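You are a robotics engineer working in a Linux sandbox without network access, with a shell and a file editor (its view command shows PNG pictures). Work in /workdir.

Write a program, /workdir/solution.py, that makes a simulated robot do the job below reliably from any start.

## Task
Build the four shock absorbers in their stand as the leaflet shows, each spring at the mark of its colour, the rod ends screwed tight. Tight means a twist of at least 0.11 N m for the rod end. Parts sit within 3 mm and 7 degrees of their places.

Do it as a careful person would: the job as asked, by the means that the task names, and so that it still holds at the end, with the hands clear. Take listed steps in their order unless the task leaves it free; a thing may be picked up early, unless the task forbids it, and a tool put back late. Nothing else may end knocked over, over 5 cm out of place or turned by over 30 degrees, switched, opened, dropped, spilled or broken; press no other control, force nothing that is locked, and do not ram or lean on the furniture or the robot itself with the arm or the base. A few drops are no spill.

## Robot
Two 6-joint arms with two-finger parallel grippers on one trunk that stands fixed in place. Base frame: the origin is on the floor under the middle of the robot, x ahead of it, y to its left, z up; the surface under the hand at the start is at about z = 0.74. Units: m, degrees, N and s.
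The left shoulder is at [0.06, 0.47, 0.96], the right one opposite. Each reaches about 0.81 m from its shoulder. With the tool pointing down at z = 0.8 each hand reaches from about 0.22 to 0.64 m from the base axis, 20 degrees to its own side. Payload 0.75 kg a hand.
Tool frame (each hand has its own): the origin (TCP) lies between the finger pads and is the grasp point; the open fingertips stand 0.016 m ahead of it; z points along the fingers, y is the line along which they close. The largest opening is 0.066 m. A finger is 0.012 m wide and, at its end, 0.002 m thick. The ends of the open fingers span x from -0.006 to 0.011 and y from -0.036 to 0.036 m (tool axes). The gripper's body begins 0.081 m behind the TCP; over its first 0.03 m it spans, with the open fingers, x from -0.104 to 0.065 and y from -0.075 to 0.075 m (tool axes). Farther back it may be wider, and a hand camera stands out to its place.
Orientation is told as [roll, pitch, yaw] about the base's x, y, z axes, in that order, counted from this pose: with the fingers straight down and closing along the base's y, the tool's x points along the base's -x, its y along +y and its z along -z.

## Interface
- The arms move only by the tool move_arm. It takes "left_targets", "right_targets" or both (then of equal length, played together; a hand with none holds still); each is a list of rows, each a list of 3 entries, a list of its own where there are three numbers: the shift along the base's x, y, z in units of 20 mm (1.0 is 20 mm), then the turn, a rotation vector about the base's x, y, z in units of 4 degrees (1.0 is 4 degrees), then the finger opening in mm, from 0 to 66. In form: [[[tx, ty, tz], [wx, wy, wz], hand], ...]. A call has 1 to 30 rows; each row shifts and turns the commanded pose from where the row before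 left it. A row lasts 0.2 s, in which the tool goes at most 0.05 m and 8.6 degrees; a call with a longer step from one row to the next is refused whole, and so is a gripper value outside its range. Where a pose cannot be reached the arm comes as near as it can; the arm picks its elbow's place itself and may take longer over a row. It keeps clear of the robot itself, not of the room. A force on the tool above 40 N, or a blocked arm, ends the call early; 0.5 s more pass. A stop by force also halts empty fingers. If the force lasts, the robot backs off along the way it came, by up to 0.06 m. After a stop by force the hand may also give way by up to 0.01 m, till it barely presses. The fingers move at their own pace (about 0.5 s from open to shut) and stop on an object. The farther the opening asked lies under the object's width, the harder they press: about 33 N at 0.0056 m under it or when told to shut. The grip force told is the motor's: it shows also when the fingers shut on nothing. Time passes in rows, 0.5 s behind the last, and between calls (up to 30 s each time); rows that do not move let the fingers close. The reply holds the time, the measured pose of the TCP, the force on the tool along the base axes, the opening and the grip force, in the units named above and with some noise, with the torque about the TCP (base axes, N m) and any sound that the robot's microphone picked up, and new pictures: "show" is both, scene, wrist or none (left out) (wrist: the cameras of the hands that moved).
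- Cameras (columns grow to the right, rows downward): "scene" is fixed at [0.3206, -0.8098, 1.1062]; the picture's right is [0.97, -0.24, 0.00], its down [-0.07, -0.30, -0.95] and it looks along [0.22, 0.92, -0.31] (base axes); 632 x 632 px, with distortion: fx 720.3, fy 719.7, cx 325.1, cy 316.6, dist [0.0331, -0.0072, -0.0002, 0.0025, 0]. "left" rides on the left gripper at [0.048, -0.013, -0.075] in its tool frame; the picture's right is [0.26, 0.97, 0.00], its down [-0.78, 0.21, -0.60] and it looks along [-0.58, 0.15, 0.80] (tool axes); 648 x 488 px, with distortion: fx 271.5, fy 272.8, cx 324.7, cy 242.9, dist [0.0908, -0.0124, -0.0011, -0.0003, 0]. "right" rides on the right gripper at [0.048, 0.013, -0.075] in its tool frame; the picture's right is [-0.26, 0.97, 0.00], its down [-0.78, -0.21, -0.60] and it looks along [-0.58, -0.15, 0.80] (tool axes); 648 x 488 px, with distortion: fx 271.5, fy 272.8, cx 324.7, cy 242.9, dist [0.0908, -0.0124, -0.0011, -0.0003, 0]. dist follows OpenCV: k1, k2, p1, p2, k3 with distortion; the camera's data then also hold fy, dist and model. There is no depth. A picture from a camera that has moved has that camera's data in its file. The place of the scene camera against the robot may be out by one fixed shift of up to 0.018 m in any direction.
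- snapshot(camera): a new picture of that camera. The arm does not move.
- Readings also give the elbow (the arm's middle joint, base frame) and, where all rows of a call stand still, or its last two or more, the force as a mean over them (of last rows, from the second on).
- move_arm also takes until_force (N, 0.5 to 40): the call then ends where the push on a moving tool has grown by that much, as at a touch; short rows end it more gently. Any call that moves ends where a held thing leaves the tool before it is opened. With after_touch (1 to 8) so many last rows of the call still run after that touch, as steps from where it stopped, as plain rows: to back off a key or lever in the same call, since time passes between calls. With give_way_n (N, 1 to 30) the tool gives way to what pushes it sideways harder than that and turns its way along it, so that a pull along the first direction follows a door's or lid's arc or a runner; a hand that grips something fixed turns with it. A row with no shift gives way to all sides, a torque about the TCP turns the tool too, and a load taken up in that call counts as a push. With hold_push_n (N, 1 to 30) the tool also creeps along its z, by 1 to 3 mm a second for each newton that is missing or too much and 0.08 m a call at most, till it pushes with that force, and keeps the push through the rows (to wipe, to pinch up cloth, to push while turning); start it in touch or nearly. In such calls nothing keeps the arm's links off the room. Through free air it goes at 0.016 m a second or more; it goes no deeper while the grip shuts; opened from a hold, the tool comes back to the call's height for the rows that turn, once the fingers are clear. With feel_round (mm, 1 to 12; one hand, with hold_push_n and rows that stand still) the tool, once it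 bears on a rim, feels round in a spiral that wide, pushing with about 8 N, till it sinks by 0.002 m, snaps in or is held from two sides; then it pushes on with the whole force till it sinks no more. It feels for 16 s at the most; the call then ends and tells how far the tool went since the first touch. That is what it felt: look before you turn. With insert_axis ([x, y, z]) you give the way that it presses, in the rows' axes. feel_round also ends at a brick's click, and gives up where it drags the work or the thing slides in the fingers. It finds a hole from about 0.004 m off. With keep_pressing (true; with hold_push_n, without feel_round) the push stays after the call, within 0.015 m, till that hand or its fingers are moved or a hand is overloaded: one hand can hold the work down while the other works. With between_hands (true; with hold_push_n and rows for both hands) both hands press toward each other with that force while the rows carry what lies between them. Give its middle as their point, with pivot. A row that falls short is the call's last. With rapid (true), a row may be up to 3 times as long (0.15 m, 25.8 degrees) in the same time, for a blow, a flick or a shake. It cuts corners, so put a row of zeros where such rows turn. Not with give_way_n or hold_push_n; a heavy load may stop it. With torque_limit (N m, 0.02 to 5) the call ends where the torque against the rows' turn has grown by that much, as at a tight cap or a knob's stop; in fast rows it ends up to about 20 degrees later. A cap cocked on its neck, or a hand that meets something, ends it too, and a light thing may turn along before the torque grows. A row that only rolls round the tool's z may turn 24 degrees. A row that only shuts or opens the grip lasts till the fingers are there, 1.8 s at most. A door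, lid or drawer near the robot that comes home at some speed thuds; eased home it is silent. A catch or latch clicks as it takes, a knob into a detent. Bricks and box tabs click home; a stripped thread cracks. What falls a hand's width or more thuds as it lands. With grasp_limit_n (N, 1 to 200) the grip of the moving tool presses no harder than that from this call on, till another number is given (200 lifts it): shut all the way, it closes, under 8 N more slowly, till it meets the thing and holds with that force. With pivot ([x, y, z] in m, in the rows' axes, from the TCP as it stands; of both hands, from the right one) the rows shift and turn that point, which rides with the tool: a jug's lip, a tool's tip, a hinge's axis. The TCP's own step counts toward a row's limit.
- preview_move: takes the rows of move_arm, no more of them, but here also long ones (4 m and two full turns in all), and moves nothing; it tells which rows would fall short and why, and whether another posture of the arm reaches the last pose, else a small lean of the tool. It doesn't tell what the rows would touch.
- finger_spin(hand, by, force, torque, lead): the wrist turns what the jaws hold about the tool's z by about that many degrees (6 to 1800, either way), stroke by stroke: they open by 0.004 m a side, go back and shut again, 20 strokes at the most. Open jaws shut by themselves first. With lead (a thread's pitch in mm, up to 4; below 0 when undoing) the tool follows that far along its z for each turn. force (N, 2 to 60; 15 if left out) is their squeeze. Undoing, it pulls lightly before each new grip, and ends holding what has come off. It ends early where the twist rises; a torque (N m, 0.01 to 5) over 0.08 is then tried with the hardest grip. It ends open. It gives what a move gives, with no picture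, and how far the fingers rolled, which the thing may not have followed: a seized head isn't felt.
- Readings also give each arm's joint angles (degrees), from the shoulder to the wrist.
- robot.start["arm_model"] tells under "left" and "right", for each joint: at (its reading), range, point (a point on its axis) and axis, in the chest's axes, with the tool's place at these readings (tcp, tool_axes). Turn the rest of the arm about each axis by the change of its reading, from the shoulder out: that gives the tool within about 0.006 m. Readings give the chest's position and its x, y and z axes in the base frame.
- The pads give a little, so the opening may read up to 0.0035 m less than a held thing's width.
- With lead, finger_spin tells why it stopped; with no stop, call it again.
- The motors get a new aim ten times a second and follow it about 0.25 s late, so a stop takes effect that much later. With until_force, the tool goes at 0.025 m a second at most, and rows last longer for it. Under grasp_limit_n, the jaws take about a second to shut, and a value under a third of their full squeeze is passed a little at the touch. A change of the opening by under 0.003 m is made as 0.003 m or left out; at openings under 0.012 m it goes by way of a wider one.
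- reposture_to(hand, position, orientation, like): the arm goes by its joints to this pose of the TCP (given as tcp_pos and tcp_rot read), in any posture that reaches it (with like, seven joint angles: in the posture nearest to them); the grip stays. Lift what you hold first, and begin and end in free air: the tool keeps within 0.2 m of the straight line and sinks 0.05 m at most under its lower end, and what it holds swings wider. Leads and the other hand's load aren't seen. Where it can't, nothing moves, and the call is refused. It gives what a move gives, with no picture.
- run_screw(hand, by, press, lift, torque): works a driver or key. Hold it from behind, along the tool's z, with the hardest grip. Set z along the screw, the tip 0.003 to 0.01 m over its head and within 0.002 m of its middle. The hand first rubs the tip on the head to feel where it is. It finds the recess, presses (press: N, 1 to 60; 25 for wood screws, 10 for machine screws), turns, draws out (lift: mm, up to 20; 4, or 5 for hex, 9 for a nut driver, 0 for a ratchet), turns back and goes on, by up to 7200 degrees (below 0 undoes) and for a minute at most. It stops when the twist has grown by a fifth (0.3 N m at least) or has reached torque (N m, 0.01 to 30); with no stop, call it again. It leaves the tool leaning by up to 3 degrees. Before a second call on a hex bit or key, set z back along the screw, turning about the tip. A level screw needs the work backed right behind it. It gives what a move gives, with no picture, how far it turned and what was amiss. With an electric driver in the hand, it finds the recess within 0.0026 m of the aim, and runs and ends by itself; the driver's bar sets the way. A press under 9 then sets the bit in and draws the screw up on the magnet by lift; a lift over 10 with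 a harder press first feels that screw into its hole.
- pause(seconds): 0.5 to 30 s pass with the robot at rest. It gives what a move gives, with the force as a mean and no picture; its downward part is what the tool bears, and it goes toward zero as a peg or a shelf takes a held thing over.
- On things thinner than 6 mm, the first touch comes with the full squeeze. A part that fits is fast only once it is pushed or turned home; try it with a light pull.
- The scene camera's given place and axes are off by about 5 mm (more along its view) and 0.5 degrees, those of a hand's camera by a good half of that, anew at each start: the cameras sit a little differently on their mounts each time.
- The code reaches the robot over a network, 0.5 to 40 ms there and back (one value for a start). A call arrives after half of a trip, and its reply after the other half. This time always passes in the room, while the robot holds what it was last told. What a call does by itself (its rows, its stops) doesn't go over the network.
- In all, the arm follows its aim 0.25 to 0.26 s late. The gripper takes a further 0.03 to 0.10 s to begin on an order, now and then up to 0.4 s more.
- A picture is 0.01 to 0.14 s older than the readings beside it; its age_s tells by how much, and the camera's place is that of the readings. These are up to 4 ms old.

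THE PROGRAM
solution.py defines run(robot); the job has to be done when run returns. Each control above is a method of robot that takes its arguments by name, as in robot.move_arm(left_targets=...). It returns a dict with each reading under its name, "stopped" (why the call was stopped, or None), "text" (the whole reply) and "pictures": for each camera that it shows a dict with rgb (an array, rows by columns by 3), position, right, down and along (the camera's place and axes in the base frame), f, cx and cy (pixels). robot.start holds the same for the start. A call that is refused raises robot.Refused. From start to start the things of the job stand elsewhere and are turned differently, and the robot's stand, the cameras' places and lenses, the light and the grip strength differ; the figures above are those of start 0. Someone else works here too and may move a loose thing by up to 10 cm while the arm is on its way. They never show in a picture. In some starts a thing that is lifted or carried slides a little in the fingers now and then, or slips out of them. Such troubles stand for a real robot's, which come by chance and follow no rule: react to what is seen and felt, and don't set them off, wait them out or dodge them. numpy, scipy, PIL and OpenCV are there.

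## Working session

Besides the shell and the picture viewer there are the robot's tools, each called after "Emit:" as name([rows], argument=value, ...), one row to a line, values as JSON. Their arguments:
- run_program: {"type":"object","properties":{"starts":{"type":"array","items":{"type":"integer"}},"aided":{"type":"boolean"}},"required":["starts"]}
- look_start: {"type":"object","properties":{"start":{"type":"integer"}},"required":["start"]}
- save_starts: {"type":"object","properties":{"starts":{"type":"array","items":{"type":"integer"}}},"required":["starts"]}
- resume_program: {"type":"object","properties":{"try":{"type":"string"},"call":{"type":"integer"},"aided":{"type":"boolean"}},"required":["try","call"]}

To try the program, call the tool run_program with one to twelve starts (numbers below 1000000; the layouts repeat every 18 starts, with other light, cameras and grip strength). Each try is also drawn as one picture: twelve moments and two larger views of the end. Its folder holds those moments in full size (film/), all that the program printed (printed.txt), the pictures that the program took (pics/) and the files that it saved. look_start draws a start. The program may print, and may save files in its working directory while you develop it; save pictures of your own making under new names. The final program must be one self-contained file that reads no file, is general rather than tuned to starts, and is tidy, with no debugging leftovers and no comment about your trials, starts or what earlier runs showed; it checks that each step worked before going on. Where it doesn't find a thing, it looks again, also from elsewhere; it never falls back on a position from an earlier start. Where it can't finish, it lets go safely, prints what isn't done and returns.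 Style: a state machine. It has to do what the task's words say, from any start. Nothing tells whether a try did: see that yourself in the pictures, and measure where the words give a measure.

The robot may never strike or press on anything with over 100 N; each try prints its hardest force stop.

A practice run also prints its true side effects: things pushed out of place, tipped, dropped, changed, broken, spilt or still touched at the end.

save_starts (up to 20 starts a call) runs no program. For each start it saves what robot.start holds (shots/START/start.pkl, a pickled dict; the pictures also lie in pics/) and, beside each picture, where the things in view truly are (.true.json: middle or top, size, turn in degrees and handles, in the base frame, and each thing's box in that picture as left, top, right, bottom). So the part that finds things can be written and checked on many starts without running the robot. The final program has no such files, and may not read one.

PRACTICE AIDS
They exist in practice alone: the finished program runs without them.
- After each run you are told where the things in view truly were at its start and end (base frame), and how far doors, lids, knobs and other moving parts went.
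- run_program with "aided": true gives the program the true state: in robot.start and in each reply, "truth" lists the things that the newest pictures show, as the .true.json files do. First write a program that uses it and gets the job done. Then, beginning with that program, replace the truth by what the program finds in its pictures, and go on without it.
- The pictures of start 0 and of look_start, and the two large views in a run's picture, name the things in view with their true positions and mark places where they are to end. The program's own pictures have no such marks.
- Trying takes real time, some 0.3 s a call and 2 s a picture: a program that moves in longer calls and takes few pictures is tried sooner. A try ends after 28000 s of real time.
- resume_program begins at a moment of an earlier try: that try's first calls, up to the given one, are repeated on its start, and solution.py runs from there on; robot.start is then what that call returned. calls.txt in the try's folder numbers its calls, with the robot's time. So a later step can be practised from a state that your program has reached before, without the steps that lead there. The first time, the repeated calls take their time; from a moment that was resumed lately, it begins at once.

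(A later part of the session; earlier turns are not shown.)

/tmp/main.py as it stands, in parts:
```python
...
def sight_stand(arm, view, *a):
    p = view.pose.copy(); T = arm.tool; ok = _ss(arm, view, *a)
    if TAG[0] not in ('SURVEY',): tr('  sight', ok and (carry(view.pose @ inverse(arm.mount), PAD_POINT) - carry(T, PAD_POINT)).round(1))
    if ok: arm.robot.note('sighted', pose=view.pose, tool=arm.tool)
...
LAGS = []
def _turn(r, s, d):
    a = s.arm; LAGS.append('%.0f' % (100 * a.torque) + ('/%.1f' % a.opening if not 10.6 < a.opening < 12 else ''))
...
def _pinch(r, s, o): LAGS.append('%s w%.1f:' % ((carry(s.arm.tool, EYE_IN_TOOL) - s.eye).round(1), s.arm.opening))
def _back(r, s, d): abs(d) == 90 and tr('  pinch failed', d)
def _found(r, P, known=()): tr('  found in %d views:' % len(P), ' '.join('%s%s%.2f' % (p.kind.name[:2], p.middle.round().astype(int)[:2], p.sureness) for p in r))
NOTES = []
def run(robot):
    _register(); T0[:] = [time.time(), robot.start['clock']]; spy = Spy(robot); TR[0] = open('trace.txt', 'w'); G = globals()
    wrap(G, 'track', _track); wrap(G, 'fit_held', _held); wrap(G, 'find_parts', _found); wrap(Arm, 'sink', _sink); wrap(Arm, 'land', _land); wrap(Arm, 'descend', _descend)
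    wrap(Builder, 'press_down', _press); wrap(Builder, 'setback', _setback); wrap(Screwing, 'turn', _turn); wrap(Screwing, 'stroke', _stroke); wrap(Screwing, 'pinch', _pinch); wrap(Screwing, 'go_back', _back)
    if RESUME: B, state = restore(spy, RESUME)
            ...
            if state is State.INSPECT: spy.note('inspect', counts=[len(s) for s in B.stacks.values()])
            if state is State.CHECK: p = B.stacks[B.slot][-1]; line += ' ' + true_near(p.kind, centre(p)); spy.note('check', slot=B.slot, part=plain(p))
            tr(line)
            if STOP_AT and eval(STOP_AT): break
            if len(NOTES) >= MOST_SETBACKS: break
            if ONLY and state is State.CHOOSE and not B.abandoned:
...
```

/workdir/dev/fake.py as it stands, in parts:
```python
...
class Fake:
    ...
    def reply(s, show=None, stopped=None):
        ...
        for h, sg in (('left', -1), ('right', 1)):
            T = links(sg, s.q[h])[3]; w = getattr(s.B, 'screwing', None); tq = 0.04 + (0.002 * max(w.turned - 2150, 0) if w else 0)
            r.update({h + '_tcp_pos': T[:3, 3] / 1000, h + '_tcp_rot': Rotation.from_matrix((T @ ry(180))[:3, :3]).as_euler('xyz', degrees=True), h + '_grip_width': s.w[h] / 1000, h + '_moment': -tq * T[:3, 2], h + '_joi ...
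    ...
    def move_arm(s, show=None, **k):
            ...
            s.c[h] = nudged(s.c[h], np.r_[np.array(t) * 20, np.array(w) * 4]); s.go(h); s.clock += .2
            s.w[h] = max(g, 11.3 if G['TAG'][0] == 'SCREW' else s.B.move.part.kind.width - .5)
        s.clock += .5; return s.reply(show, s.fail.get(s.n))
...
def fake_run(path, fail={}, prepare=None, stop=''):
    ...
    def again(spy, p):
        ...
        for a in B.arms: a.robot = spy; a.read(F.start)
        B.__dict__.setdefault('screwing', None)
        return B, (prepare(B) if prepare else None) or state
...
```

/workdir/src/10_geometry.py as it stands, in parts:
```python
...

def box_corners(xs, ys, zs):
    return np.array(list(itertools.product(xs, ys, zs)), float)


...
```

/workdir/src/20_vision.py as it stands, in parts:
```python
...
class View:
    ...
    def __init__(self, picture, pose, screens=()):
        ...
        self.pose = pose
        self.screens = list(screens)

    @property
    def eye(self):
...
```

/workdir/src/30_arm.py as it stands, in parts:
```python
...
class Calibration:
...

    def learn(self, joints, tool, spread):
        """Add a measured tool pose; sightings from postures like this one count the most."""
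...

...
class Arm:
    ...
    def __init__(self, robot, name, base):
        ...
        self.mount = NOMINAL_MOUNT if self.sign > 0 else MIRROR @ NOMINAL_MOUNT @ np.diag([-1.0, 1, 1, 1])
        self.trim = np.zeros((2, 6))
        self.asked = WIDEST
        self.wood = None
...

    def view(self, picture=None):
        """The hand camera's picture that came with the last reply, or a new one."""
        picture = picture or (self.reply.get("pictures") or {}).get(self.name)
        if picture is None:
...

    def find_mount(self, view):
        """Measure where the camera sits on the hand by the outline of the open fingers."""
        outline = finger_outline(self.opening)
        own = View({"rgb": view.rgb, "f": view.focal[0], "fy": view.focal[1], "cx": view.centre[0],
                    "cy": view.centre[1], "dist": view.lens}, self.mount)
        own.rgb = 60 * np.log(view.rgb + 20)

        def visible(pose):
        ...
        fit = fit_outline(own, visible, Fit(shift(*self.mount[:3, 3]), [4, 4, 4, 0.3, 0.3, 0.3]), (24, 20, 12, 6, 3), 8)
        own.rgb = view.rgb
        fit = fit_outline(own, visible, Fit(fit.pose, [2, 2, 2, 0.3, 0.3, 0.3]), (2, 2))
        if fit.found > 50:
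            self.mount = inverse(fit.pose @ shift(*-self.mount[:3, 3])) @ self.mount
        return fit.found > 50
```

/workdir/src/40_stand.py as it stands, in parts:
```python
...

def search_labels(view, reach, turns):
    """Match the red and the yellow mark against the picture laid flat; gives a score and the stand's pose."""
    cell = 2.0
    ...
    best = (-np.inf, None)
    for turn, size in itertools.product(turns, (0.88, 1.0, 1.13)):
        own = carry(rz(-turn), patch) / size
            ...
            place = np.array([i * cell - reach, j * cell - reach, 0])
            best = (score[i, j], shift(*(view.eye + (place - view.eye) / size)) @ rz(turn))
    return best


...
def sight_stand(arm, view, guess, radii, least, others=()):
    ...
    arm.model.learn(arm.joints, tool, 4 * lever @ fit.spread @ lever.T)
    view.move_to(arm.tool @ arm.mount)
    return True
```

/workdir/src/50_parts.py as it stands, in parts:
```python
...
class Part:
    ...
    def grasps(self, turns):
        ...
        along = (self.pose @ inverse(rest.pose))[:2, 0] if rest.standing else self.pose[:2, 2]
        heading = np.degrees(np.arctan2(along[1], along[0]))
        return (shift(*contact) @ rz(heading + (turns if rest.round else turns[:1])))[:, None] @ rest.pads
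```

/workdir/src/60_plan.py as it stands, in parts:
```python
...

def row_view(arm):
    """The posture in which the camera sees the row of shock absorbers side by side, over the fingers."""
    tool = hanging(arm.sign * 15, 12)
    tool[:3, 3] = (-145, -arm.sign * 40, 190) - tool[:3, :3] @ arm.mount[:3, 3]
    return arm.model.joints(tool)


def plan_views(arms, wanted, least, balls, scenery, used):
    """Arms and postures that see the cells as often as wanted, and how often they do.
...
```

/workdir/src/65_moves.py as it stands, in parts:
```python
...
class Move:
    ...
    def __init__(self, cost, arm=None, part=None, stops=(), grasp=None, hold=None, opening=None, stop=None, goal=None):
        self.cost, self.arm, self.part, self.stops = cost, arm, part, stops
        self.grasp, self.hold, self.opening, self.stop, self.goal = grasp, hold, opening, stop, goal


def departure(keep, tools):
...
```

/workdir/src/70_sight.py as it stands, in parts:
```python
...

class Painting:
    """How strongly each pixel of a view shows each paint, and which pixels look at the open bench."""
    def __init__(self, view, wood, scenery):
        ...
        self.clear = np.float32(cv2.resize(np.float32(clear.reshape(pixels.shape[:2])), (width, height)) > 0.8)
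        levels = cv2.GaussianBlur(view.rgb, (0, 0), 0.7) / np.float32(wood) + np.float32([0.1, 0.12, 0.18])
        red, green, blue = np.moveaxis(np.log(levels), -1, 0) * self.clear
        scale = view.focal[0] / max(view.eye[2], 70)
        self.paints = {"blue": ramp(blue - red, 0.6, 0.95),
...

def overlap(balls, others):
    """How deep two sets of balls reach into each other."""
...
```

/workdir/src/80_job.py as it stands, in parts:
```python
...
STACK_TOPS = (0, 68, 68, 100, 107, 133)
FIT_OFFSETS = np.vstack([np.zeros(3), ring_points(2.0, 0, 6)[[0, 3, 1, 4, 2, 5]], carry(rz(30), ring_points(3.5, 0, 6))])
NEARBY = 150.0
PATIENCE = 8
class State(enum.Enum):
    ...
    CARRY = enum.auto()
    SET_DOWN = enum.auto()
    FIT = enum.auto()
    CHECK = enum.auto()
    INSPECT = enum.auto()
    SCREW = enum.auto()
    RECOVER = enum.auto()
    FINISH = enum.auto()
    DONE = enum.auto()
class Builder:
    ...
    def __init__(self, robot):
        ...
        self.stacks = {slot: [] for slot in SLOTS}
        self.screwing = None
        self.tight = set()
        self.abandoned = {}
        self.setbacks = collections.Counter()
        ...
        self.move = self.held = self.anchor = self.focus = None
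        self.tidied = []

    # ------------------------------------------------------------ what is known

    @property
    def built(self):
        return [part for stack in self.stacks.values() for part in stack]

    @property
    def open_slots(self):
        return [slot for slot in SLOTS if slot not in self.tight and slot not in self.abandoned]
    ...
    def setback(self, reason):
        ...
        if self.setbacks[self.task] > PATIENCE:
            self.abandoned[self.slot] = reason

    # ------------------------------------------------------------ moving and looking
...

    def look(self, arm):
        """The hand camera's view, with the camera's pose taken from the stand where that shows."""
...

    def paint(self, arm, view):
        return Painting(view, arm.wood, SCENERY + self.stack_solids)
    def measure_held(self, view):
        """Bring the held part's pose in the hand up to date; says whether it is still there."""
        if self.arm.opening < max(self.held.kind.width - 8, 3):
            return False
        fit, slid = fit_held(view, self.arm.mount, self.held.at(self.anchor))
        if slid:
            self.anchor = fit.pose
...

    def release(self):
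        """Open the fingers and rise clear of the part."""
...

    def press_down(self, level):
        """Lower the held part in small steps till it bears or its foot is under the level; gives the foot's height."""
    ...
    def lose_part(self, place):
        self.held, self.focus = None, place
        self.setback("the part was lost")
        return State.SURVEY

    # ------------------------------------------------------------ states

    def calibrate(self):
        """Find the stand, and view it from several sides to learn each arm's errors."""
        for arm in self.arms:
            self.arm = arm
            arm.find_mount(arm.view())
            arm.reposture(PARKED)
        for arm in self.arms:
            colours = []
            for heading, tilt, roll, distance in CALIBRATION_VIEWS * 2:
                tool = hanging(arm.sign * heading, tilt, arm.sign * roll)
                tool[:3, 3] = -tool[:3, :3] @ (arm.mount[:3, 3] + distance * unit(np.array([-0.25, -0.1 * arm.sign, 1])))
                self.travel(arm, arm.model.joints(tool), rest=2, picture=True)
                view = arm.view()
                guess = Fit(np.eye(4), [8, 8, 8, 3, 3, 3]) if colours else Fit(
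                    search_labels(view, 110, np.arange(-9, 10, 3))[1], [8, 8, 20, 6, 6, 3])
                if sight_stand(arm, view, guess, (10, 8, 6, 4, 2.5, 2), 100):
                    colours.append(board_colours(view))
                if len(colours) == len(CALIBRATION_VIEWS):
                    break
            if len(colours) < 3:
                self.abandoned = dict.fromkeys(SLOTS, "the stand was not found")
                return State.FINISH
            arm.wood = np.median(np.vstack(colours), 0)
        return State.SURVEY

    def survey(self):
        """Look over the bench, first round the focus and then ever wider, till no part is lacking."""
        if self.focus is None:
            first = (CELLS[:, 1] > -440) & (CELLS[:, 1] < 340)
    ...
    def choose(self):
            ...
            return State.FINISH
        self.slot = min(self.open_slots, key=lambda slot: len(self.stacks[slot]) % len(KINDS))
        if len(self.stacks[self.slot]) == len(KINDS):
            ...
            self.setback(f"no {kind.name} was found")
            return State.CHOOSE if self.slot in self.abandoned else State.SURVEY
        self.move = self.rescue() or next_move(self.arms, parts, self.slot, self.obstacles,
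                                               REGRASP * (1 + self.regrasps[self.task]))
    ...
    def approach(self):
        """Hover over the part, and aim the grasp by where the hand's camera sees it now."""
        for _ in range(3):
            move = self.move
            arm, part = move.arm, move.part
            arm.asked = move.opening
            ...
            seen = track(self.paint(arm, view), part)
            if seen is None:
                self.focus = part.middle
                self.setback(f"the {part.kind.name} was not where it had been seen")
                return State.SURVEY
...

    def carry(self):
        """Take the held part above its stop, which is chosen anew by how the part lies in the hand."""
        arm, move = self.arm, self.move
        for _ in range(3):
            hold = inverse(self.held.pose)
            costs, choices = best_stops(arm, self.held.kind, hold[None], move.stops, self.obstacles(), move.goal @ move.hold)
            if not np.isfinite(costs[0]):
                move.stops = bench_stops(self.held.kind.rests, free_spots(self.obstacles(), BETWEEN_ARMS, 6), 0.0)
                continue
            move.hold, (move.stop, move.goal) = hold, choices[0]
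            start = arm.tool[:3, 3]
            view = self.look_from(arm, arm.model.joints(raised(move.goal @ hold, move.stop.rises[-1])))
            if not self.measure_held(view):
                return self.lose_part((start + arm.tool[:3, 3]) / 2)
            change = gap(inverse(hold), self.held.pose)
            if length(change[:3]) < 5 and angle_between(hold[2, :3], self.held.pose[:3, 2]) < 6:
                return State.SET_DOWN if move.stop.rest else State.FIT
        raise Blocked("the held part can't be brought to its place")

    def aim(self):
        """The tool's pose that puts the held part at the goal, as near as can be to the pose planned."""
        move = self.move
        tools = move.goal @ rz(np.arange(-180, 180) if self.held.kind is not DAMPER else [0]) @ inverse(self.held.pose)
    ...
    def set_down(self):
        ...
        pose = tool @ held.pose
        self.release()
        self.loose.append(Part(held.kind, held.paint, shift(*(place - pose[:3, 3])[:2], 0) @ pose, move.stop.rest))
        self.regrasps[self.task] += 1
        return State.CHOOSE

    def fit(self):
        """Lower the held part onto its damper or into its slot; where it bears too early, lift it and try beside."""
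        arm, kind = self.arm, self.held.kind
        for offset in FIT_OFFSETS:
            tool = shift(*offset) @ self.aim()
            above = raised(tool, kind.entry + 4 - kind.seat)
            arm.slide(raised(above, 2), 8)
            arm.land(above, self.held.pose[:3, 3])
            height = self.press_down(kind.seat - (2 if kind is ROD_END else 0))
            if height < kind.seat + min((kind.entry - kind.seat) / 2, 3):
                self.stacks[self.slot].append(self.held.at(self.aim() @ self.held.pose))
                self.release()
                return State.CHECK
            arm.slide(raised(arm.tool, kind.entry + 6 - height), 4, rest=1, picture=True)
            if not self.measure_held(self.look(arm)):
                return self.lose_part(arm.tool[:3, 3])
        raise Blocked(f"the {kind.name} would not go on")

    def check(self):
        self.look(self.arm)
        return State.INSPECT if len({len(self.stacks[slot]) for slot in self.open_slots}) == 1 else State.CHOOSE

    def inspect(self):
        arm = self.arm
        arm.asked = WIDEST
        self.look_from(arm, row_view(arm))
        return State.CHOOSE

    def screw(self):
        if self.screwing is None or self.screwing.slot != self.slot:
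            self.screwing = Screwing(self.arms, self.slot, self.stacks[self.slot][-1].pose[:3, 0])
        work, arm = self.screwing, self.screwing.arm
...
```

```bash
cd /workdir && export OMP_NUM_THREADS=1 OPENBLAS_NUM_THREADS=1 && cat > src/75_screw.py <<'E'
# ---------------------------------------------------------------- screwing

EYE_HEIGHT = 18.0
EYE_IN_TOOL = np.array([0.0, 0.0, 11.4])
THREAD_PITCH, THREAD_ANGLE = 0.75, 2150.0
FREE_ANGLE, MOST_ANGLE = 2090.0, 3000.0
FORK, LIGHT_PINCH = 25.0, 9.0
NARROWEST_RIM, NARROWEST_FLATS = 10.2, 4.5
SWING, WRENCH_STEP = 45.0, 11.5
SEATING_TORQUE, TIGHT_TORQUE = 0.17, 0.245


class Screwing:
    """Turns a rod end by its eye, with a tool that leans as far as the arm's reach demands.

    While the thread runs free, the last joint alone spins it in half turns with a light pinch. A hard pinch with
    leaning jaws would push the stand away, so it is tightened in quarter turns about the rod's own axis.
    The torques are those at the wrist, whose own friction takes about 0.05 N m.
    """

    def __init__(self, arms, slot, first_yaw):
        self.slot, self.first_yaw = slot, first_yaw
        self.turned = 0.0
        self.torques = collections.deque([0.0], 3)
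        self.arm = min(arms, key=lambda arm: length(self.eye - arm.model.shoulder))
        self.spin_tilt, self.wrench_tilt = self.least_tilt(np.zeros(1)), self.least_tilt(np.array([-SWING, SWING + 5]))

    @property
    def eye(self):
        return np.array([0, self.slot, ROD_END.seat + EYE_HEIGHT - THREAD_PITCH * min(self.turned, THREAD_ANGLE) / 360])

    @property
    def heading(self):
        return yaw_of(self.eye - self.arm.model.shoulder)

    @property
    def free(self):
        return self.turned < FREE_ANGLE - 10 and self.torques[-1] < SEATING_TORQUE

    @property
    def tight(self):
        return np.mean(self.torques) > TIGHT_TORQUE

    def on_eye(self, swing, tilt):
        """The tool's pose with its axis through the eye and its jaws upright, swung about the rod."""
        return shift(*self.eye) @ hanging(self.heading + swing, tilt) @ shift(*-EYE_IN_TOOL)

    def least_tilt(self, swings):
        """The tilt that keeps the elbow bent at these swings."""
        return next((tilt for tilt in range(45)
                     if (self.arm.model.joints(self.on_eye(swings, tilt))[:, 2] > 62 - 0.75 * tilt).all()), 45)

    # ------------------------------------------------------------ spinning

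    @property
    def angle(self):
        return self.arm.sign * self.arm.command[5]

    @property
    def posture(self):
        return np.r_[self.arm.model.joints(self.on_eye(0, self.spin_tilt))[:5], self.arm.joints[5]]

    @property
    def spin_start(self):
        """The tool's pose in which the jaws close on the rim of the eye."""
        tools = self.arm.model.tool(np.c_[np.tile(self.posture[:5], (180, 1)), np.arange(-90.0, 90)])
        return tools[np.argmin(abs(unit(tools[:, :2, 1]) @ rz(self.first_yaw - self.turned)[:2, 0]))]

    def pinch(self):
        """Centre the fork if need be and shut it; where it meets the eye's flats, try a quarter turn off."""
        arm = self.arm
        for _ in range(3):
            goal = arm.model.tool(self.posture)
            error = carry(arm.tool, EYE_IN_TOOL) - carry(goal, EYE_IN_TOOL)
            if length(error[:2]) > 2.5 or not -4 < error[2] < 2.5:
                arm.descend(goal, 6, EYE_IN_TOOL)
            arm.grip(LIGHT_PINCH, 200)
            if arm.opening > NARROWEST_RIM:
                return
            self.go_back(90 if self.angle > -60 else -90)
        raise Blocked("the rod end's eye could not be gripped")

    def go_back(self, degrees):
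        """Let go, steer against the arm's creep, and roll back."""
        arm, posture = self.arm, self.posture
        angle = arm.command[5]
        arm.grip(FORK)
        command = arm.resting_command(posture) + np.clip(2 * (posture - arm.joints), -0.8 * FRICTION, 0.8 * FRICTION)
        arm.resync(np.r_[command[:5], angle])
        arm.roll(-degrees)

    def spin(self):
        """One stroke on the free thread; it ends with the fork open."""
        self.pinch()
        degrees = min(90 - self.angle, FREE_ANGLE - self.turned)
        self.turned += degrees
        self.arm.roll(degrees, rest=1)
        self.torques.append(self.arm.torque)
        if self.free:
            self.go_back(180)
        else:
            self.arm.grip(FORK)

    # ------------------------------------------------------------ tightening

    @property
    def first_swing(self):
        """The swing at which the jaws meet the eye squarely, on its rim or on its flats."""
        return (self.first_yaw - self.turned - self.heading + SWING - 10) % 90 - SWING + 10

    @property
    def wrench_start(self):
        return self.on_eye(self.first_swing, self.wrench_tilt)

    def arc(self, first, last, count):
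        return self.arm.model.joints(self.on_eye(np.linspace(first, last, count), self.wrench_tilt))

    def turn(self, first, last):
        self.turned += first - last
        self.arm.follow(self.arc(first, last, 3)[1:], rest=1, gain=0)
        self.torques.append(self.arm.torque)

    def wrench(self):
        """One stroke with the hardest grip, in small steps till the rod end is tight; it ends with the fork open."""
        arm, first = self.arm, self.first_swing
        arm.grip(0, 200)
        if arm.opening < NARROWEST_FLATS:
            raise Blocked("the rod end's eye could not be gripped")
        swings = np.linspace(first, -SWING, int((first + SWING) / WRENCH_STEP) + 2)
        for step in zip(swings, swings[1:]):
            self.turn(*step)
            if self.tight:
                break
        arm.grip(FORK)
        if not self.tight:
            arm.follow(arm.paced(self.arc(-SWING, self.first_swing, 46)), gain=0)
            arm.descend(self.wrench_start, 4, EYE_IN_TOOL)

E
cat > /tmp/e1.py <<'E'
exec(open('/workdir/dev/ed.py').read())
sub('''def box_corners(xs, ys, zs):''','''def yaw_of(vector):
    return np.degrees(np.arctan2(vector[1], vector[0]))


def box_corners(xs, ys, zs):''')
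sub('''        heading = np.degrees(np.arctan2(along[1], along[0]))
        return (shift(*contact) @ rz(heading + (turns''','''        return (shift(*contact) @ rz(yaw_of(along) + (turns''')
sub('''        self.screens = list(screens)
''','''        self.screens = list(screens)
        self.sighted = False
''')
sub('''    view.move_to(arm.tool @ arm.mount)
    return True
''','''    view.move_to(arm.tool @ arm.mount)
    view.sighted = True


def stand_slide(view, others):
    """How the stand has slid on the board, if a view shows that it has."""
    guesses = (np.eye(4), search_labels(view, 110, np.arange(-15, 16, 5), (1.0,)))
    fit = max((fit_stand(view, Fit(guess, [8, 8, 1, 0.3, 0.3, 4]), (10, 8, 6, 4, 2.5, 2), others) for guess in guesses),
              key=Fit.merit)
    slide, slots = shift(*fit.pose[:2, 3], 0) @ rz(yaw_of(fit.pose[:3, 0])), box_corners([0], SLOTS, [0])
    return slide if fit.merit() > 70 and length(carry(slide, slots) - slots).max() > 1.3 else None
''')
sub('''> 16:
        return False
''','''> 16:
        return
''')
sub('def search_labels(view, reach, turns):','def search_labels(view, reach, turns, sizes):')
sub('gives a score and the stand\'s pose','gives the stand\'s pose')
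sub('itertools.product(turns, (0.88, 1.0, 1.13))','itertools.product(turns, sizes)')
sub('''@ rz(turn))
    return best
''','''@ rz(turn))
    return best[1]
''')
sub('''    def learn(self, joints, tool, spread):''','''    def reframe(self, change):
        """Carry all that is known over into a new world frame."""
        place = twist(self.values[12:18])
        self.base = inverse(place) @ change @ place @ self.base
        self.sightings = [(joints, change @ tool, spread) for joints, tool, spread in self.sightings]

    def learn(self, joints, tool, spread):''')
between('def row_view(arm):','def plan_views','''def row_view(arm):
    """The posture in which the camera sees the whole row of shock absorbers between the open fingers."""
    tool = hanging(arm.sign * 30, 2)
    tool[:3, 3] = (-178, -arm.sign * 80, 215) - tool[:3, :3] @ arm.mount[:3, 3]
    return arm.model.joints(tool)


''')
sub('''def overlap(balls, others):''','''STACK_BANDS = {DAMPER: (12, 9, 23, 30), COLLAR: (12, 5, 38, 41), SPRING: (11, 7, 44, 60), CUP: (12, 8, 101.5, 106),
               ROD_END: (5, 2.5, 114, 120)}
SPRING_HUES = {"red": ((1, -1, 0), 0.24), "yellow": ((0, 1, -1), 0.11)}


def parts_shown(view, slot):
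    """How many parts, from the damper up, a view from the side shows in their seats; None if the slot is hidden.

    Each is told by a band (radius, half width, lower and upper edge) on its near side: dark, or in its paint.
    """
    wood = np.median(board_colours(view), 0)
    facing = shift(0, slot, 0) @ rz(yaw_of(view.eye - (0, slot, 0)))
    for count, kind in enumerate(KINDS):
        radius, half, low, high = STACK_BANDS[kind]
        band = box_corners([0], np.linspace(-half, half, 9), np.arange(low, high, 0.5))
        band[:, 0] = np.sqrt(radius ** 2 - band[:, 1] ** 2)
        band = carry(facing, band)
        shown = view.shows(band)
        if shown.mean() < 0.6:
            return None
        levels = log_levels(sample(view.rgb, view.project(band[shown])), wood)
        hue, least = SPRING_HUES[paint_for(SPRING, slot)]
        if not (levels.mean(0) @ hue > least if kind is SPRING else np.median(levels[:, 0]) < -1.05):
            return count
    return len(KINDS)


def overlap(balls, others):''')
sub('''class Painting:''','''def log_levels(colours, wood):
    return np.log(colours / np.float32(wood) + np.float32([0.1, 0.12, 0.18]))


class Painting:''')
sub('''        levels = cv2.GaussianBlur(view.rgb, (0, 0), 0.7) / np.float32(wood) + np.float32([0.1, 0.12, 0.18])
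        red, green, blue = np.moveaxis(np.log(levels), -1, 0) * self.clear
''','''        red, green, blue = np.moveaxis(log_levels(cv2.GaussianBlur(view.rgb, (0, 0), 0.7), wood), -1, 0) * self.clear
''')
sub('''        self.grasp, self.hold, self.opening, self.stop, self.goal = grasp, hold, opening, stop, goal
''','''        self.grasp, self.hold, self.opening, self.stop, self.goal = grasp, hold, opening, stop, goal
        self.mishaps = 0
''')

# ---- the job
between('FIT_OFFSETS =','NEARBY =','''FIT_OFFSETS = np.vstack([np.zeros(3), carry(rz(90), ring_points(1, 0, 6))[[0, 3, 1, 4, 2, 5]], ring_points(1.75, 0, 6)])
''')
sub('''    SET_DOWN = enum.auto()
''','''    SET_DOWN = enum.auto()
    PUT_BACK = enum.auto()
''')
sub('''    CHECK = enum.auto()
''','')
sub('''    SCREW = enum.auto()
''','''    SCREW = enum.auto()
    TIGHTEN = enum.auto()
''')
sub('''        self.screwing = None
        self.tight = set()
''','''        self.screwings = {}
''')
sub('''        self.tidied = []
''','''        self.tidied, self.missed = [], []
''')
sub('''    @property
    def open_slots(self):''','''    @property
    def tight(self):
        return [slot for slot, work in self.screwings.items() if work.tight]

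    @property
    def open_slots(self):''')
sub('''            self.abandoned[self.slot] = reason
''','''            self.abandoned.setdefault(self.slot, reason)
''')
between('    def look(self, arm):','    def paint(self','''    def screens(self, arm):
        return self.stack_solids + ([self.held.solid.at(arm.tool)] if self.held else [])

    def look(self, arm):
        """The hand camera's view, with the camera's pose taken from the stand where that shows."""
        view = arm.view()
        least = 30 if STAND_PLATE.distance(arm.tool[:3, 3] * [1, 1, 0]) < 5 else 160
        sight_stand(arm, view, Fit(np.eye(4), [2, 2, 1.5, 0.6, 0.6, 0.6]), (6, 4, 2.5, 2), least, self.screens(arm))
        return view

    def look_from(self, arm, posture):
        self.travel(arm, posture, rest=2, picture=True)
        return self.look(arm)

    def look_at_row(self, arm):
        """View the whole stand from the side. Where it has slid, the world frame goes with it."""
        self.travel(arm, row_view(arm), rest=2, picture=True)
        slide = stand_slide(arm.view(), self.screens(arm))
        if slide is not None:
            for each in self.arms:
                each.model.reframe(inverse(slide))
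            self.loose = [part.at(inverse(slide) @ part.pose) for part in self.loose]
        return self.look(arm)

''')
sub('''        if self.arm.opening < max(self.held.kind.width - 8, 3):
            return False
''','''        if self.empty_handed:
            return False
''')
sub('''    @property
    def stack_solids(self):''','''    @property
    def empty_handed(self):
        return self.arm.opening < max(self.held.kind.width - 8, 3)

    @property
    def stack_solids(self):''')
between('    def release(self):','    def press_down','''    def release(self, rise):
        """Open the fingers and rise clear of the part."""
        arm, width = self.arm, self.held.kind.width
        self.held = None
        arm.relax()
        roomy = clearance(arm.tool, width + 16, self.obstacles(), tip_allowance=AMPLE) > 2
        arm.grip(width + (16 if roomy else RELEASE_GAP))
        arm.slide(raised(arm.tool, rise + 8), 8, rest=1)

''')
sub('''        self.setback("the part was lost")
        return State.SURVEY
''','''        self.setback("the part was lost")
        return State.INSPECT

    def spare_stops(self):
        return bench_stops(self.held.kind.rests, free_spots(self.obstacles(), BETWEEN_ARMS, 6), 0.0)

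    def straddle(self, arm, tool):
        """Bring the open fork down round a rod end's eye."""
        arm.asked = FORK
        self.look_from(arm, arm.model.joints(raised(tool, 25)))
        arm.descend(tool, 12, EYE_IN_TOOL)
''')
between('    def calibrate(self):','    def survey(self):','''    def calibrate(self):
        """Find the stand, and view it from several sides to learn each arm's errors."""
        for arm in self.arms:
            self.arm = arm
            arm.find_mount()
            arm.reposture(PARKED)
        for arm in self.arms:
            colours = []
            for heading, tilt, roll, distance in CALIBRATION_VIEWS * 2:
                tool = hanging(arm.sign * heading, tilt, arm.sign * roll)
                tool[:3, 3] = -tool[:3, :3] @ (arm.mount[:3, 3] + distance * unit(np.array([-0.25, -0.1 * arm.sign, 1])))
                self.travel(arm, arm.model.joints(tool), rest=2, picture=True)
                arm.find_mount()
                view = arm.view()
                guess = Fit(np.eye(4), [8, 8, 8, 3, 3, 3]) if colours else Fit(
                    search_labels(view, 110, np.arange(-9, 10, 3), (0.88, 1.0, 1.13)), [8, 8, 20, 6, 6, 3])
                sight_stand(arm, view, guess, (10, 8, 6, 4, 2.5, 2), 100)
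                if view.sighted:
                    colours.append(board_colours(view))
                if len(colours) == len(CALIBRATION_VIEWS):
                    break
            if len(colours) < 3:
                self.abandoned = dict.fromkeys(SLOTS, "the stand was not found")
                return State.FINISH
            arm.wood = np.median(np.vstack(colours), 0)
        return State.SURVEY

''')
sub('''    def view(self, picture=None):
        """The hand camera's picture that came with the last reply, or a new one."""
        picture = picture or (self.reply''','''    def view(self):
        """The hand camera's picture that came with the last reply, or a new one."""
        picture = (self.reply''')
sub('''    def find_mount(self, view):
        """Measure where the camera sits on the hand by the outline of the open fingers."""
        outline = finger_outline(self.opening)
        own = View({"rgb": view.rgb, "f": view.focal[0], "fy": view.focal[1], "cx": view.centre[0],
                    "cy": view.centre[1], "dist": view.lens}, self.mount)
        own.rgb = 60 * np.log(view.rgb + 20)
''','''    def find_mount(self):
        """Measure where the camera sits on the hand by the outline of the open fingers, unless that is known."""
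        if self.mount_found:
            return
        outline, own = finger_outline(self.opening), self.view()
        colours = own.rgb
        own.pose, own.screens, own.rgb = self.mount, [], 60 * np.log(colours + 20)
''')
sub('own.rgb = view.rgb\n','own.rgb = colours\n')
sub('''        if fit.found > 50:
            self.mount = inverse(fit.pose @ shift(*-self.mount[:3, 3])) @ self.mount
        return fit.found > 50
''','''        if fit.found > 50:
            self.mount, self.mount_found = inverse(fit.pose @ shift(*-self.mount[:3, 3])) @ self.mount, True
''')
sub('''        self.trim = np.zeros((2, 6))
''','''        self.mount_found = False
        self.trim = np.zeros((2, 6))
''')
sub('key=lambda slot: len(self.stacks[slot]) % len(KINDS))','key=lambda slot: len(self.stacks[slot]))')
sub('''            return State.CHOOSE if self.slot in self.abandoned else State.SURVEY
''','''            return State.INSPECT
''')
sub('''        """Hover over the part, and aim the grasp by where the hand's camera sees it now."""''','''        """Hover over the part, and aim the grasp by where the hand's camera sees it now.

        A part that can't be made out from there, but that a new survey has shown in the same place, is taken as shown.
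        """''')
sub('''            if seen is None:
                self.focus = part.middle
''','''            if seen is None and any(length(part.middle - place) < 6 for place in self.missed):
                seen = part
            if seen is None:
                self.focus = part.middle
                self.missed.append(part.middle)
''')
between('    def carry(self):','    def aim(self):','''    def carry(self):
        """Take the held part above its stop, which is chosen anew by how the part lies in the hand."""
        arm, move, stand_found = self.arm, self.move, False
        for _ in range(4):
            hold = inverse(self.held.pose)
            costs, choices = best_stops(arm, self.held.kind, hold[None], move.stops, self.obstacles(), move.goal @ move.hold)
            if not np.isfinite(costs[0]):
                move.stops = self.spare_stops()
                continue
            move.hold, (move.stop, move.goal) = hold, choices[0]
            start = arm.tool[:3, 3]
            view = self.look_from(arm, arm.model.joints(raised(move.goal @ hold, move.stop.rises[-1])))
            if not self.measure_held(view):
                return self.lose_part((start + arm.tool[:3, 3]) / 2)
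            change = gap(inverse(hold), self.held.pose)
            if not (move.stop.rest or view.sighted or stand_found):
                stand_found = self.look_at_row(arm).sighted
            elif length(change[:3]) < 5 and angle_between(hold[2, :3], self.held.pose[:3, 2]) < 6:
                return State.SET_DOWN if move.stop.rest else State.FIT
        raise Blocked("the held part can't be brought to its place")

''')
between('        self.release()\n        self.loose.append(','def run(robot):','''        self.loose.append(Part(held.kind, held.paint, shift(*(place - pose[:3, 3])[:2], 0) @ pose, move.stop.rest))
        self.regrasps[self.task] += 1
        if self.regrasps[self.task] > PATIENCE:
            self.setback(f"no grasp brings the {held.kind.name} to its place")
        self.release(HOVER)
        return State.CHOOSE

    def put_back(self):
        """Leave the held part where it was taken, to be looked at and grasped anew."""
        arm, move = self.arm, self.move
        then, now = ((balls @ [0, 0, 1, -1]).min() for balls in (move.part.balls, balls_at(move.grasp, self.held.balls)))
        tool = raised(move.grasp, max(then - now, 0) + 1)
        self.travel(arm, arm.model.joints(raised(tool, HOVER)))
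        arm.slide(tool, 4, rest=1)
        self.focus = move.part.middle
        self.release(HOVER)
        return State.SURVEY

    def fit(self):
        """Lower the held part onto its damper or into its slot; where it bears too early, lift it and try beside."""
        arm, kind = self.arm, self.held.kind
        for offset in FIT_OFFSETS * (1.3 if kind is DAMPER else 2.0):
            tool = shift(*offset) @ self.aim()
            above = raised(tool, kind.entry + 4 - kind.seat)
            arm.slide(raised(above, 2), 8)
            arm.land(above, self.held.pose[:3, 3])
            height = self.press_down(kind.seat - (2 if kind is ROD_END else 0))
            if height < kind.seat + min((kind.entry - kind.seat) / 2, 3):
                part = self.held.at(self.aim() @ self.held.pose)
                self.stacks[self.slot].append(part)
                self.release(self.move.stop.rises[-1])
                step_done = len({len(self.stacks[slot]) for slot in self.open_slots}) == 1
                return State.INSPECT if step_done else State.CHOOSE
            arm.slide(raised(arm.tool, kind.entry + 6 - height), 4, rest=1, picture=True)
            if not self.measure_held(self.look(arm)):
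                return self.lose_part(arm.tool[:3, 3])
        raise Blocked(f"the {kind.name} would not go on")

    def inspect(self):
        """Count from the side what each stack holds. A count that surprises needs the other camera's word too."""
        counts = {slot: [] for slot in SLOTS}
        for arm in sorted(self.arms, key=lambda arm: arm is not self.arm):
            arm.asked = WIDEST
            view = self.look_at_row(arm)
            for slot in SLOTS if view.sighted else ():
                counts[slot] += {parts_shown(view, slot)} - {None}
            if all(len(stack) in counts[slot] for slot, stack in self.stacks.items()):
                break
        for slot, stack in self.stacks.items():
            count = min(counts[slot], key=lambda count: abs(count - len(stack)), default=len(stack))
            if count < len(stack):
                del stack[count:]
                self.screwings.pop(slot, None)
                self.slot, self.focus = slot, np.array([0, slot, 0])
                self.setback(f"the {KINDS[count].name} does not stay in its seat")
            stack += [Part(kind, paint_for(kind, slot), shift(0, slot, kind.seat)) for kind in KINDS[len(stack):count]]
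        return State.SURVEY if self.lacking(self.loose) else State.CHOOSE

    def screw(self):
        """Spin the rod end down its thread, almost to its seat."""
        if self.slot not in self.screwings:
            self.screwings[self.slot] = Screwing(self.arms, self.slot, yaw_of(self.stacks[self.slot][-1].pose[:3, 0]))
        work = self.screwings[self.slot]
        if work.free:
            self.straddle(work.arm, work.spin_start)
            while work.free:
                work.spin()
            work.arm.slide(raised(work.arm.tool, 20), 5)
        return State.TIGHTEN

    def tighten(self):
        work = self.screwings[self.slot]
        self.straddle(work.arm, work.wrench_start)
        while not work.tight and work.turned < MOST_ANGLE:
            work.wrench()
        if not work.tight:
            self.abandoned[self.slot] = "the rod end does not come tight"
        work.arm.slide(raised(work.arm.tool, 20), 5)
        return State.INSPECT

    def recover(self):
        """After a move was cut short: rise, and have the robot take a posture that is known exactly."""
        arm = self.arm
        arm.trim[:] = 0
        arm.resync(arm.resting_command(arm.joints))
        if self.held:
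            foot = carry(arm.tool, self.held.pose[:3, 3])
            on_thread = self.held.kind is ROD_END and length(foot - (0, self.slot, ROD_END.seat - 2)) < 4.5
            if self.empty_handed or on_thread:
                self.held, self.focus = None, foot
        if not self.held:
            arm.grip(max(arm.opening + 6, FORK))
        up = arm.straight(raised(arm.tool, max(150 - arm.tool[2, 3], 10)))
        up = up[np.logical_and.accumulate(np.isfinite(up).all(1))]
        if len(up) > 1:
            arm.follow(arm.paced(up, 0.3), gain=0)
        self.travel(arm, PARKED, gain=0)
        arm.reposture(PARKED)
        if any(each.wood is None for each in self.arms):
            return State.CALIBRATE
        if not self.held:
            return State.INSPECT
        self.move.mishaps += 1
        if self.move.mishaps > 1 or self.slot in self.abandoned:
            self.move.stops = self.spare_stops()
        return State.CARRY if self.move.mishaps < 4 else State.PUT_BACK

    def finish(self):
        for arm in self.arms:
            self.travel(arm, PARKED)
        return State.DONE

    def step(self, state):
        try:
            return getattr(self, state.name.lower())()
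        except (Blocked, self.robot.Refused) as trouble:
            self.setback(str(trouble))
            return State.RECOVER if self.setbacks[self.task] < 2 * PATIENCE else State.DONE

    def report(self):
        for number, slot in enumerate(SLOTS, 1):
            if slot not in self.tight:
                missing = [kind.name for kind in KINDS[len(self.stacks[slot]):]]
                print(f"Shock absorber {number} is not finished: {self.abandoned.get(slot, 'the arm could not go on')}.",
                      f"It lacks: {', '.join(missing)}." if missing else "Its rod end is not tight.")


''')
sub('''        state = builder.step(state)''','''        state = builder.step(state)
    builder.report()''')
E
cat dev/ed.py; python /tmp/e1.py && ./build.sh final && python -c "import solution" && cat mk.sh build.sh
```

```text
import glob
def sub(old, new, count=1):
    hits = [p for p in sorted(glob.glob('/workdir/src/*.py')) + ['/workdir/dev/main.py'] if old in open(p).read()]
    assert len(hits) == 1, (len(hits), old)
    s = open(hits[0]).read(); assert count == 0 or s.count(old) == count, (s.count(old), old)
    open(hits[0], 'w').write(s.replace(old, new))
def between(start, end, new):
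    hits = [p for p in sorted(glob.glob('/workdir/src/*.py')) + ['/workdir/dev/main.py'] if start in open(p).read()]
    assert len(hits) == 1, (len(hits), start)
    s = open(hits[0]).read(); i = s.index(start); j = s.index(end, i) if end else len(s)
    open(hits[0], 'w').write(s[:i] + new + s[j:])
#!/bin/bash
# mk.sh [resume checkpoint] [stop expression]
cd /workdir; sed "s#^RESUME = ''#RESUME = '$1'#; s#^STOP_AT = None#STOP_AT = \"$2\"#" dev/main.py > /tmp/main.py; ./build.sh dev/common.py /tmp/main.py
#!/bin/bash
cd /workdir; cat src/[0-9]*.py > /tmp/core.py
if [ "$1" = final ]; then cp /tmp/core.py solution.py; else cat /tmp/core.py dev/harness.py "$@" > solution.py; fi
python -c "import ast;ast.parse(open('solution.py').read())"
```

```bash
cd /workdir && export OMP_NUM_THREADS=1 OPENBLAS_NUM_THREADS=1 && cat > /tmp/e2.py <<'E'
exec(open('/workdir/dev/ed.py').read())
sub("ok = _ss(arm, view, *a)","_ss(arm, view, *a); ok = view.sighted")
sub("    if TAG[0] not in ('SURVEY',): tr(","    if TAG[0] not in ('SURVEY', 'APPROACH', 'PICK'): tr(")
between("def _turn(r, s, d):","def _back(","""def _turn(r, s, *d):
    a = s.arm; LAGS.append('%.0f' % (100 * a.torque)); end_of(s)
def end_of(s):
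    a = s.arm; END[:] = ['w%.1f f%.0f' % (a.opening, a.reply[a.name + '_gripper_force']), (carry(a.tool, EYE_IN_TOOL) - s.eye).round(1), true_near(DAMPER, np.array([0, s.slot, 62]))]
def _roll(r, a, d, rest=0):
    if rest: _turn(r, B_[0].screwings[B_[0].slot])
def _grip(r, a, o, *k):
    if TAG[0] in ('SCREW', 'TIGHTEN') and o < 10: LAGS.append('%s w%.1f:' % ((carry(a.tool, EYE_IN_TOOL) - B_[0].screwings[B_[0].slot].eye).round(1), a.opening))
END = []
def _spin(r, s):
    a = s.arm; s.turned < 181 and tr('  posture', a.name, a.joints.round(), 'tilt', s.spin_tilt, s.wrench_tilt)
    tr('  spin %d' % s.turned, *LAGS, *END); LAGS.clear()
def _wrench(r, s): tr('  wrench %d' % s.turned, *LAGS, *END, 'TIGHT' * int(s.tight)); LAGS.clear()
def _slide(r, *a):
    if r is not None: tr('  STAND SLID', r[:2, 3].round(1), round(yaw_of(r[:3, 0]), 1)); NOTES.append('slid%s' % r[:2, 3].round())
def _shown(r, view, slot):
    if r != len(B_[0].stacks[slot]): tr('  SHOWN', slot, r, len(B_[0].stacks[slot]))
def _release(r, B, rise):
    if TAG[0] == 'FIT': p = B.stacks[B.slot][-1]; tr('  released', true_near(p.kind, centre(p)))
""")
sub("wrap(Screwing, 'stroke', _stroke); wrap(Screwing, 'pinch', _pinch);","wrap(Screwing, 'spin', _spin); wrap(Screwing, 'wrench', _wrench); wrap(Arm, 'roll', _roll); wrap(Arm, 'grip', _grip); wrap(G, 'stand_slide', _slide); wrap(G, 'parts_shown', _shown); wrap(Builder, 'release', _release);")
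between("            if state is State.CHECK:","            tr(line)","")
sub("if len(NOTES) >= MOST_SETBACKS: break","if sum(B.setbacks.values()) >= MOST_SETBACKS: break")
E
python /tmp/e2.py; sed -i "s/MOST_SETBACKS, MINUTES, ONLY = .*/MOST_SETBACKS, MINUTES, ONLY = 12, 95, None/" dev/main.py; ./mk.sh; cat dev/common.py; cat > /tmp/s3.py <<'E'
exec(open('/workdir/dev/logs.py').read())
import time
for run in sorted(glob.glob('/workdir/runs/037_start*')):
    R=records(run); counts=None; out=[]
    for r in R:
        if r['kind']=='inspect': counts=r['counts']
        if r['kind']=='view' and r['tag']=='INSPECT':
            v=view_of(run,r); others=[drum(13,0,STACK_TOPS[c]).at(shift(0,s,0)) for s,c in zip(SLOTS,counts) if c]
            t=time.time()
            fits=[fit_stand(v, Fit(g, [8, 8, 1, 0.3, 0.3, 4]), (10, 8, 6, 4, 2.5, 2), others) for g in (np.eye(4), search_labels(v, 110, np.arange(-15, 16, 5), (1.0,)))]
            f=max(fits,key=Fit.merit); sl=shift(*f.pose[:2, 3], 0) @ rz(yaw_of(f.pose[:3, 0])); P=box_corners([0],SLOTS,[0])
            v.move_to(inverse(f.pose)@v.pose); got=[parts_shown(v,s) for s in SLOTS]
            bad=[(g,c) for g,c in zip(got,counts) if g is not None and g!=c]
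            out.append('%.0f/%.0f %.1f%s%s'%(fits[0].merit(),fits[1].merit(),length(carry(sl,P)-P).max(),'n'*got.count(None),bad or ''))
    print(run[-7:],' | '.join(out))
print(time.time()-t)
E
python /tmp/s3.py
```

```text
_view = Arm.view
def _logged_view(arm, picture=None):
    v = _view(arm, picture); pic = picture or arm.reply['pictures'][arm.name]
    arm.robot.note('view', tag=TAG[0], hand=arm.name, pose=v.pose, tool=arm.tool, joints=arm.joints, mount=arm.mount, opening=arm.opening, crc=zlib.crc32(np.ascontiguousarray(pic['rgb']).tobytes()), truth=arm.reply.get('truth'))
    return v
Arm.view = _logged_view
TAG = ['']
NAMES = {'shock damper': DAMPER, 'preload collar': COLLAR, 'coil spring': SPRING, 'spring cup': CUP, 'rod end': ROD_END}
def stand_of(truth):
    d = min([t['centre'] for t in truth if 'damper' in t['name']], key=lambda c: c[1]); return np.array([d[0] * 1000 - 2.6, d[1] * 1000 - 135, 749])
def true_part(S, t):
    k = NAMES[t['name']]; c = np.array(t['centre']) * 1000 - S
    T = shift(*c) @ rz(t['yaw'] + 90) @ (ry(t['tilt']) if t['tilt'] > 30 else np.eye(4)) @ shift(0, 0, -k.height / 2)
    if t['tilt'] < 30: T[2, 3] = t['foot_top_z'][0] * 1000 - S[2]
    return Part(k, k.paints[0], T)
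def plain(p): return (p.kind.name, p.paint, p.pose, p.kind.rests.index(p.rest) if p.rest in p.kind.rests else None)
_start0 244/244 0.2n | 245/245 0.6n | 231/231 0.3n | 251/251 0.4n | 254/254 0.5n | 252/252 0.4n
_start1 187/187 0.2n | 173/175 0.3n | 266/266 0.4n | 185/185 0.5n | 259/259 0.1n | 148/232 11.8n
start10 272/272 0.3n | 235/235 0.5n | 244/244 0.4n | 237/237 0.5n | 241/241 0.3n | 263/263 0.4n
start11 224/224 0.4n | 205/205 0.4n | 297/297 0.4n | 290/290 0.4n | 296/296 0.1n | 195/193 1.0n
start13 252/252 0.2n | 251/251 0.5n | 242/242 0.6n | 231/231 0.3n | 259/259 0.2n | 264/264 0.4n
start14 253/253 0.4n | 244/244 0.3n | 260/260 0.3n | 255/255 0.2n | 258/258 0.2n
start16 216/216 0.3n | 235/235 0.5n | 231/231 0.6n | 235/235 0.5n | 257/257 0.2n | 216/216 6.8n
_start2 216/216 0.3n | 223/223 0.1n | 212/212 0.3n | 196/196 0.2n | 191/191 0.1n | 222/222 0.7n
_start3 266/266 0.3n | 251/251 0.3n | 255/255 0.4n | 260/260 0.1n | 254/254 0.3n | 246/246 0.4n
_start4 278/278 0.2n | 258/258 0.5n | 256/256 0.5n | 242/242 0.5n | 247/247 0.6n | 248/250 2.7n
_start5 231/231 0.5n | 231/231 0.2n | 235/235 0.5n | 246/246 0.4n | 227/227 0.2n | 245/245 0.3n
_start7 252/252 0.2n | 260/260 0.4n | 253/253 0.1n | 250/250 0.4n | 285/285 0.3n | 258/258 0.2n
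0.0989985466003418
```

```bash
cd /workdir && export OMP_NUM_THREADS=1 OPENBLAS_NUM_THREADS=1 && sed -i 's/def _logged_view(arm, picture=None):/def _logged_view(arm):/; s/v = _view(arm, picture); pic = picture or arm.reply/v = _view(arm); pic = arm.reply/' dev/common.py && python - <<'E'
s=open('/workdir/dev/fake.py').read()
s=s.replace("w = getattr(s.B, 'screwing', None)","w = getattr(s.B, 'screwings', {}).get(s.B.slot)")
s=s.replace("G['TAG'][0] == 'SCREW'","G['TAG'][0] in ('SCREW', 'TIGHTEN')")
s=s.replace("B.__dict__.setdefault('screwing', None)","B.__dict__.setdefault('screwings', {}); B.__dict__.setdefault('missed', []); B.__dict__.pop('tight', 0)\n        if B.move: B.move.__dict__.setdefault('mishaps', 0)")
open('/workdir/dev/fake.py','w').write(s)
E
./mk.sh; python dev/fake.py runs/037_start5/ck/0209.pkl '{75:"stop"}' | cut -c1-200; grep -n '^FIT\|^CARRY' runs/037_start5/trace.txt | tail -4
```

```text
t184 cpu2 [0, 5, 0, 0] tight 1 TIGHTEN:stop
SCREW n0 t0
  sight False
  descend 12.5/12.5 [-0.1 -0.  -0. ]
  posture right [ 47.  48.  49.  -2.  66. -90.] tilt 19 27
  spin 116 [-0.5  0.2 -0. ] w11.3: 4 w11.3 f0 [-0.1 -1.5 -0.1] 
  spin 296 [-1.2  0.2 -0.3] w11.3: 4 w11.3 f0 [ 0.3 -1.3  0. ] 
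  spin 476 [-1.2  0.2  0. ] w11.3: 4 w11.3 f0 [ 0.3 -1.3  0.4] 
  spin 656 [-1.2  0.2 -0.3] w11.3: 4 w11.3 f0 [ 0.2 -1.4  0.1] 
  spin 836 [-1.2  0.2  0.1] w11.3: 4 w11.3 f0 [ 0.2 -1.4  0.5] 
  spin 1016 [-1.   0.4  0.5] w11.3: 4 w11.3 f0 [ 0.5 -1.2  0.9] 
  spin 1196 [-1.3  0.1  0.3] w11.3: 4 w11.3 f0 [ 0.2 -1.5  0.6] 
  spin 1376 [-1.   0.4  0.8] w11.3: 4 w11.3 f0 [ 0.5 -1.1  1.1] 
  spin 1556 [-1.2  0.2  0.7] w11.3: 4 w11.3 f0 [ 0.3 -1.4  1. ] 
  spin 1736 [-0.9  0.5  1.2] w11.3: 4 w11.3 f0 [ 0.6 -1.1  1.5] 
  spin 1916 [-1.3  0.1  0.8] w11.3: 4 w11.3 f0 [ 0.2 -1.4  1.1] 
  spin 2090 [-1.   0.4  1.3] w11.3: 4 w11.3 f0 [ 0.6 -1.1  1.7] 
TIGHTEN n65 t87
  sight False
  descend 11.9/11.9 [ 0.4 -0.3 -0. ]
  descend 4.0/4.0 [ 0.1 -0.2 -0. ]
  wrench 2136 [ 0.4 -0.3 -0. ] w11.3: 4 4 4 4 4 w11.3 f0 [-0.3  0.3 -0.7]  
  SETBACK stop
RECOVER n89 t117
INSPECT n94 t124
  sight False
  sight False
CHOOSE n97 t135
SCREW n97 t135
TIGHTEN n97 t135
  sight False
  descend 12.0/12.0 [ 0.  0. -0.]
  descend 4.0/4.0 [0. 0. 0.]
  wrench 2226 [ 0.1 -0.2 -0. ] w11.3: 4 6 8 [ 0.  0. -0.] w11.3: 13 15 17 19 w11.3 f0 [-0. -0. -0.]  
  wrench 2271 [0. 0. 0.] w11.3: 22 24 26 28 w11.3 f0 [-0.1 -0.1 -0. ]  TIGHT
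INSPECT n123 t170
  sight False
  sight False
CHOOSE n126 t180
FINISH n126 t180

90:CARRY n163 t355
93:FIT n164 t358
109:CARRY n194 t405
112:FIT n195 t410
```

```bash
cd /workdir && export OMP_NUM_THREADS=1 OPENBLAS_NUM_THREADS=1 && cat > /tmp/f1.py <<'E'
import sys; sys.argv=['x']; __name__='m'
exec(open('/workdir/dev/fake.py').read())
def prep(B):
    B.move.mishaps=2
G['MOST_SETBACKS']=6
fake_run('/workdir/runs/037_start5/ck/0163.pkl', {20:'stop'}, prep)
E
timeout 500 python /tmp/f1.py | cut -c1-170 | grep -v '  sight\|  held'
```

```text
(no output)
```

```bash
cd /workdir && export OMP_NUM_THREADS=1 OPENBLAS_NUM_THREADS=1 && cut -c1-170 /tmp/fake/trace.txt | grep -v '  sight\|  held' | head -70
```

```text
CARRY n0 t0
  SETBACK the held part can't be brought to its place
RECOVER n8 t40
CARRY n12 t46
SET_DOWN n14 t54
  press 2.5' 2.5' 2.5' 2.5' foot [-90.   -0.   -2.1]
  SETBACK stop
RECOVER n23 t63
INSPECT n28 t75
CHOOSE n31 t85

APPROACH n31 t85 right cup slot -24 cost 2.6 at [-90.  -0.   7.] t0 pick 40a put 40a
  track None 
  SETBACK the cup was not where it had been seen
SURVEY n34 t96
```

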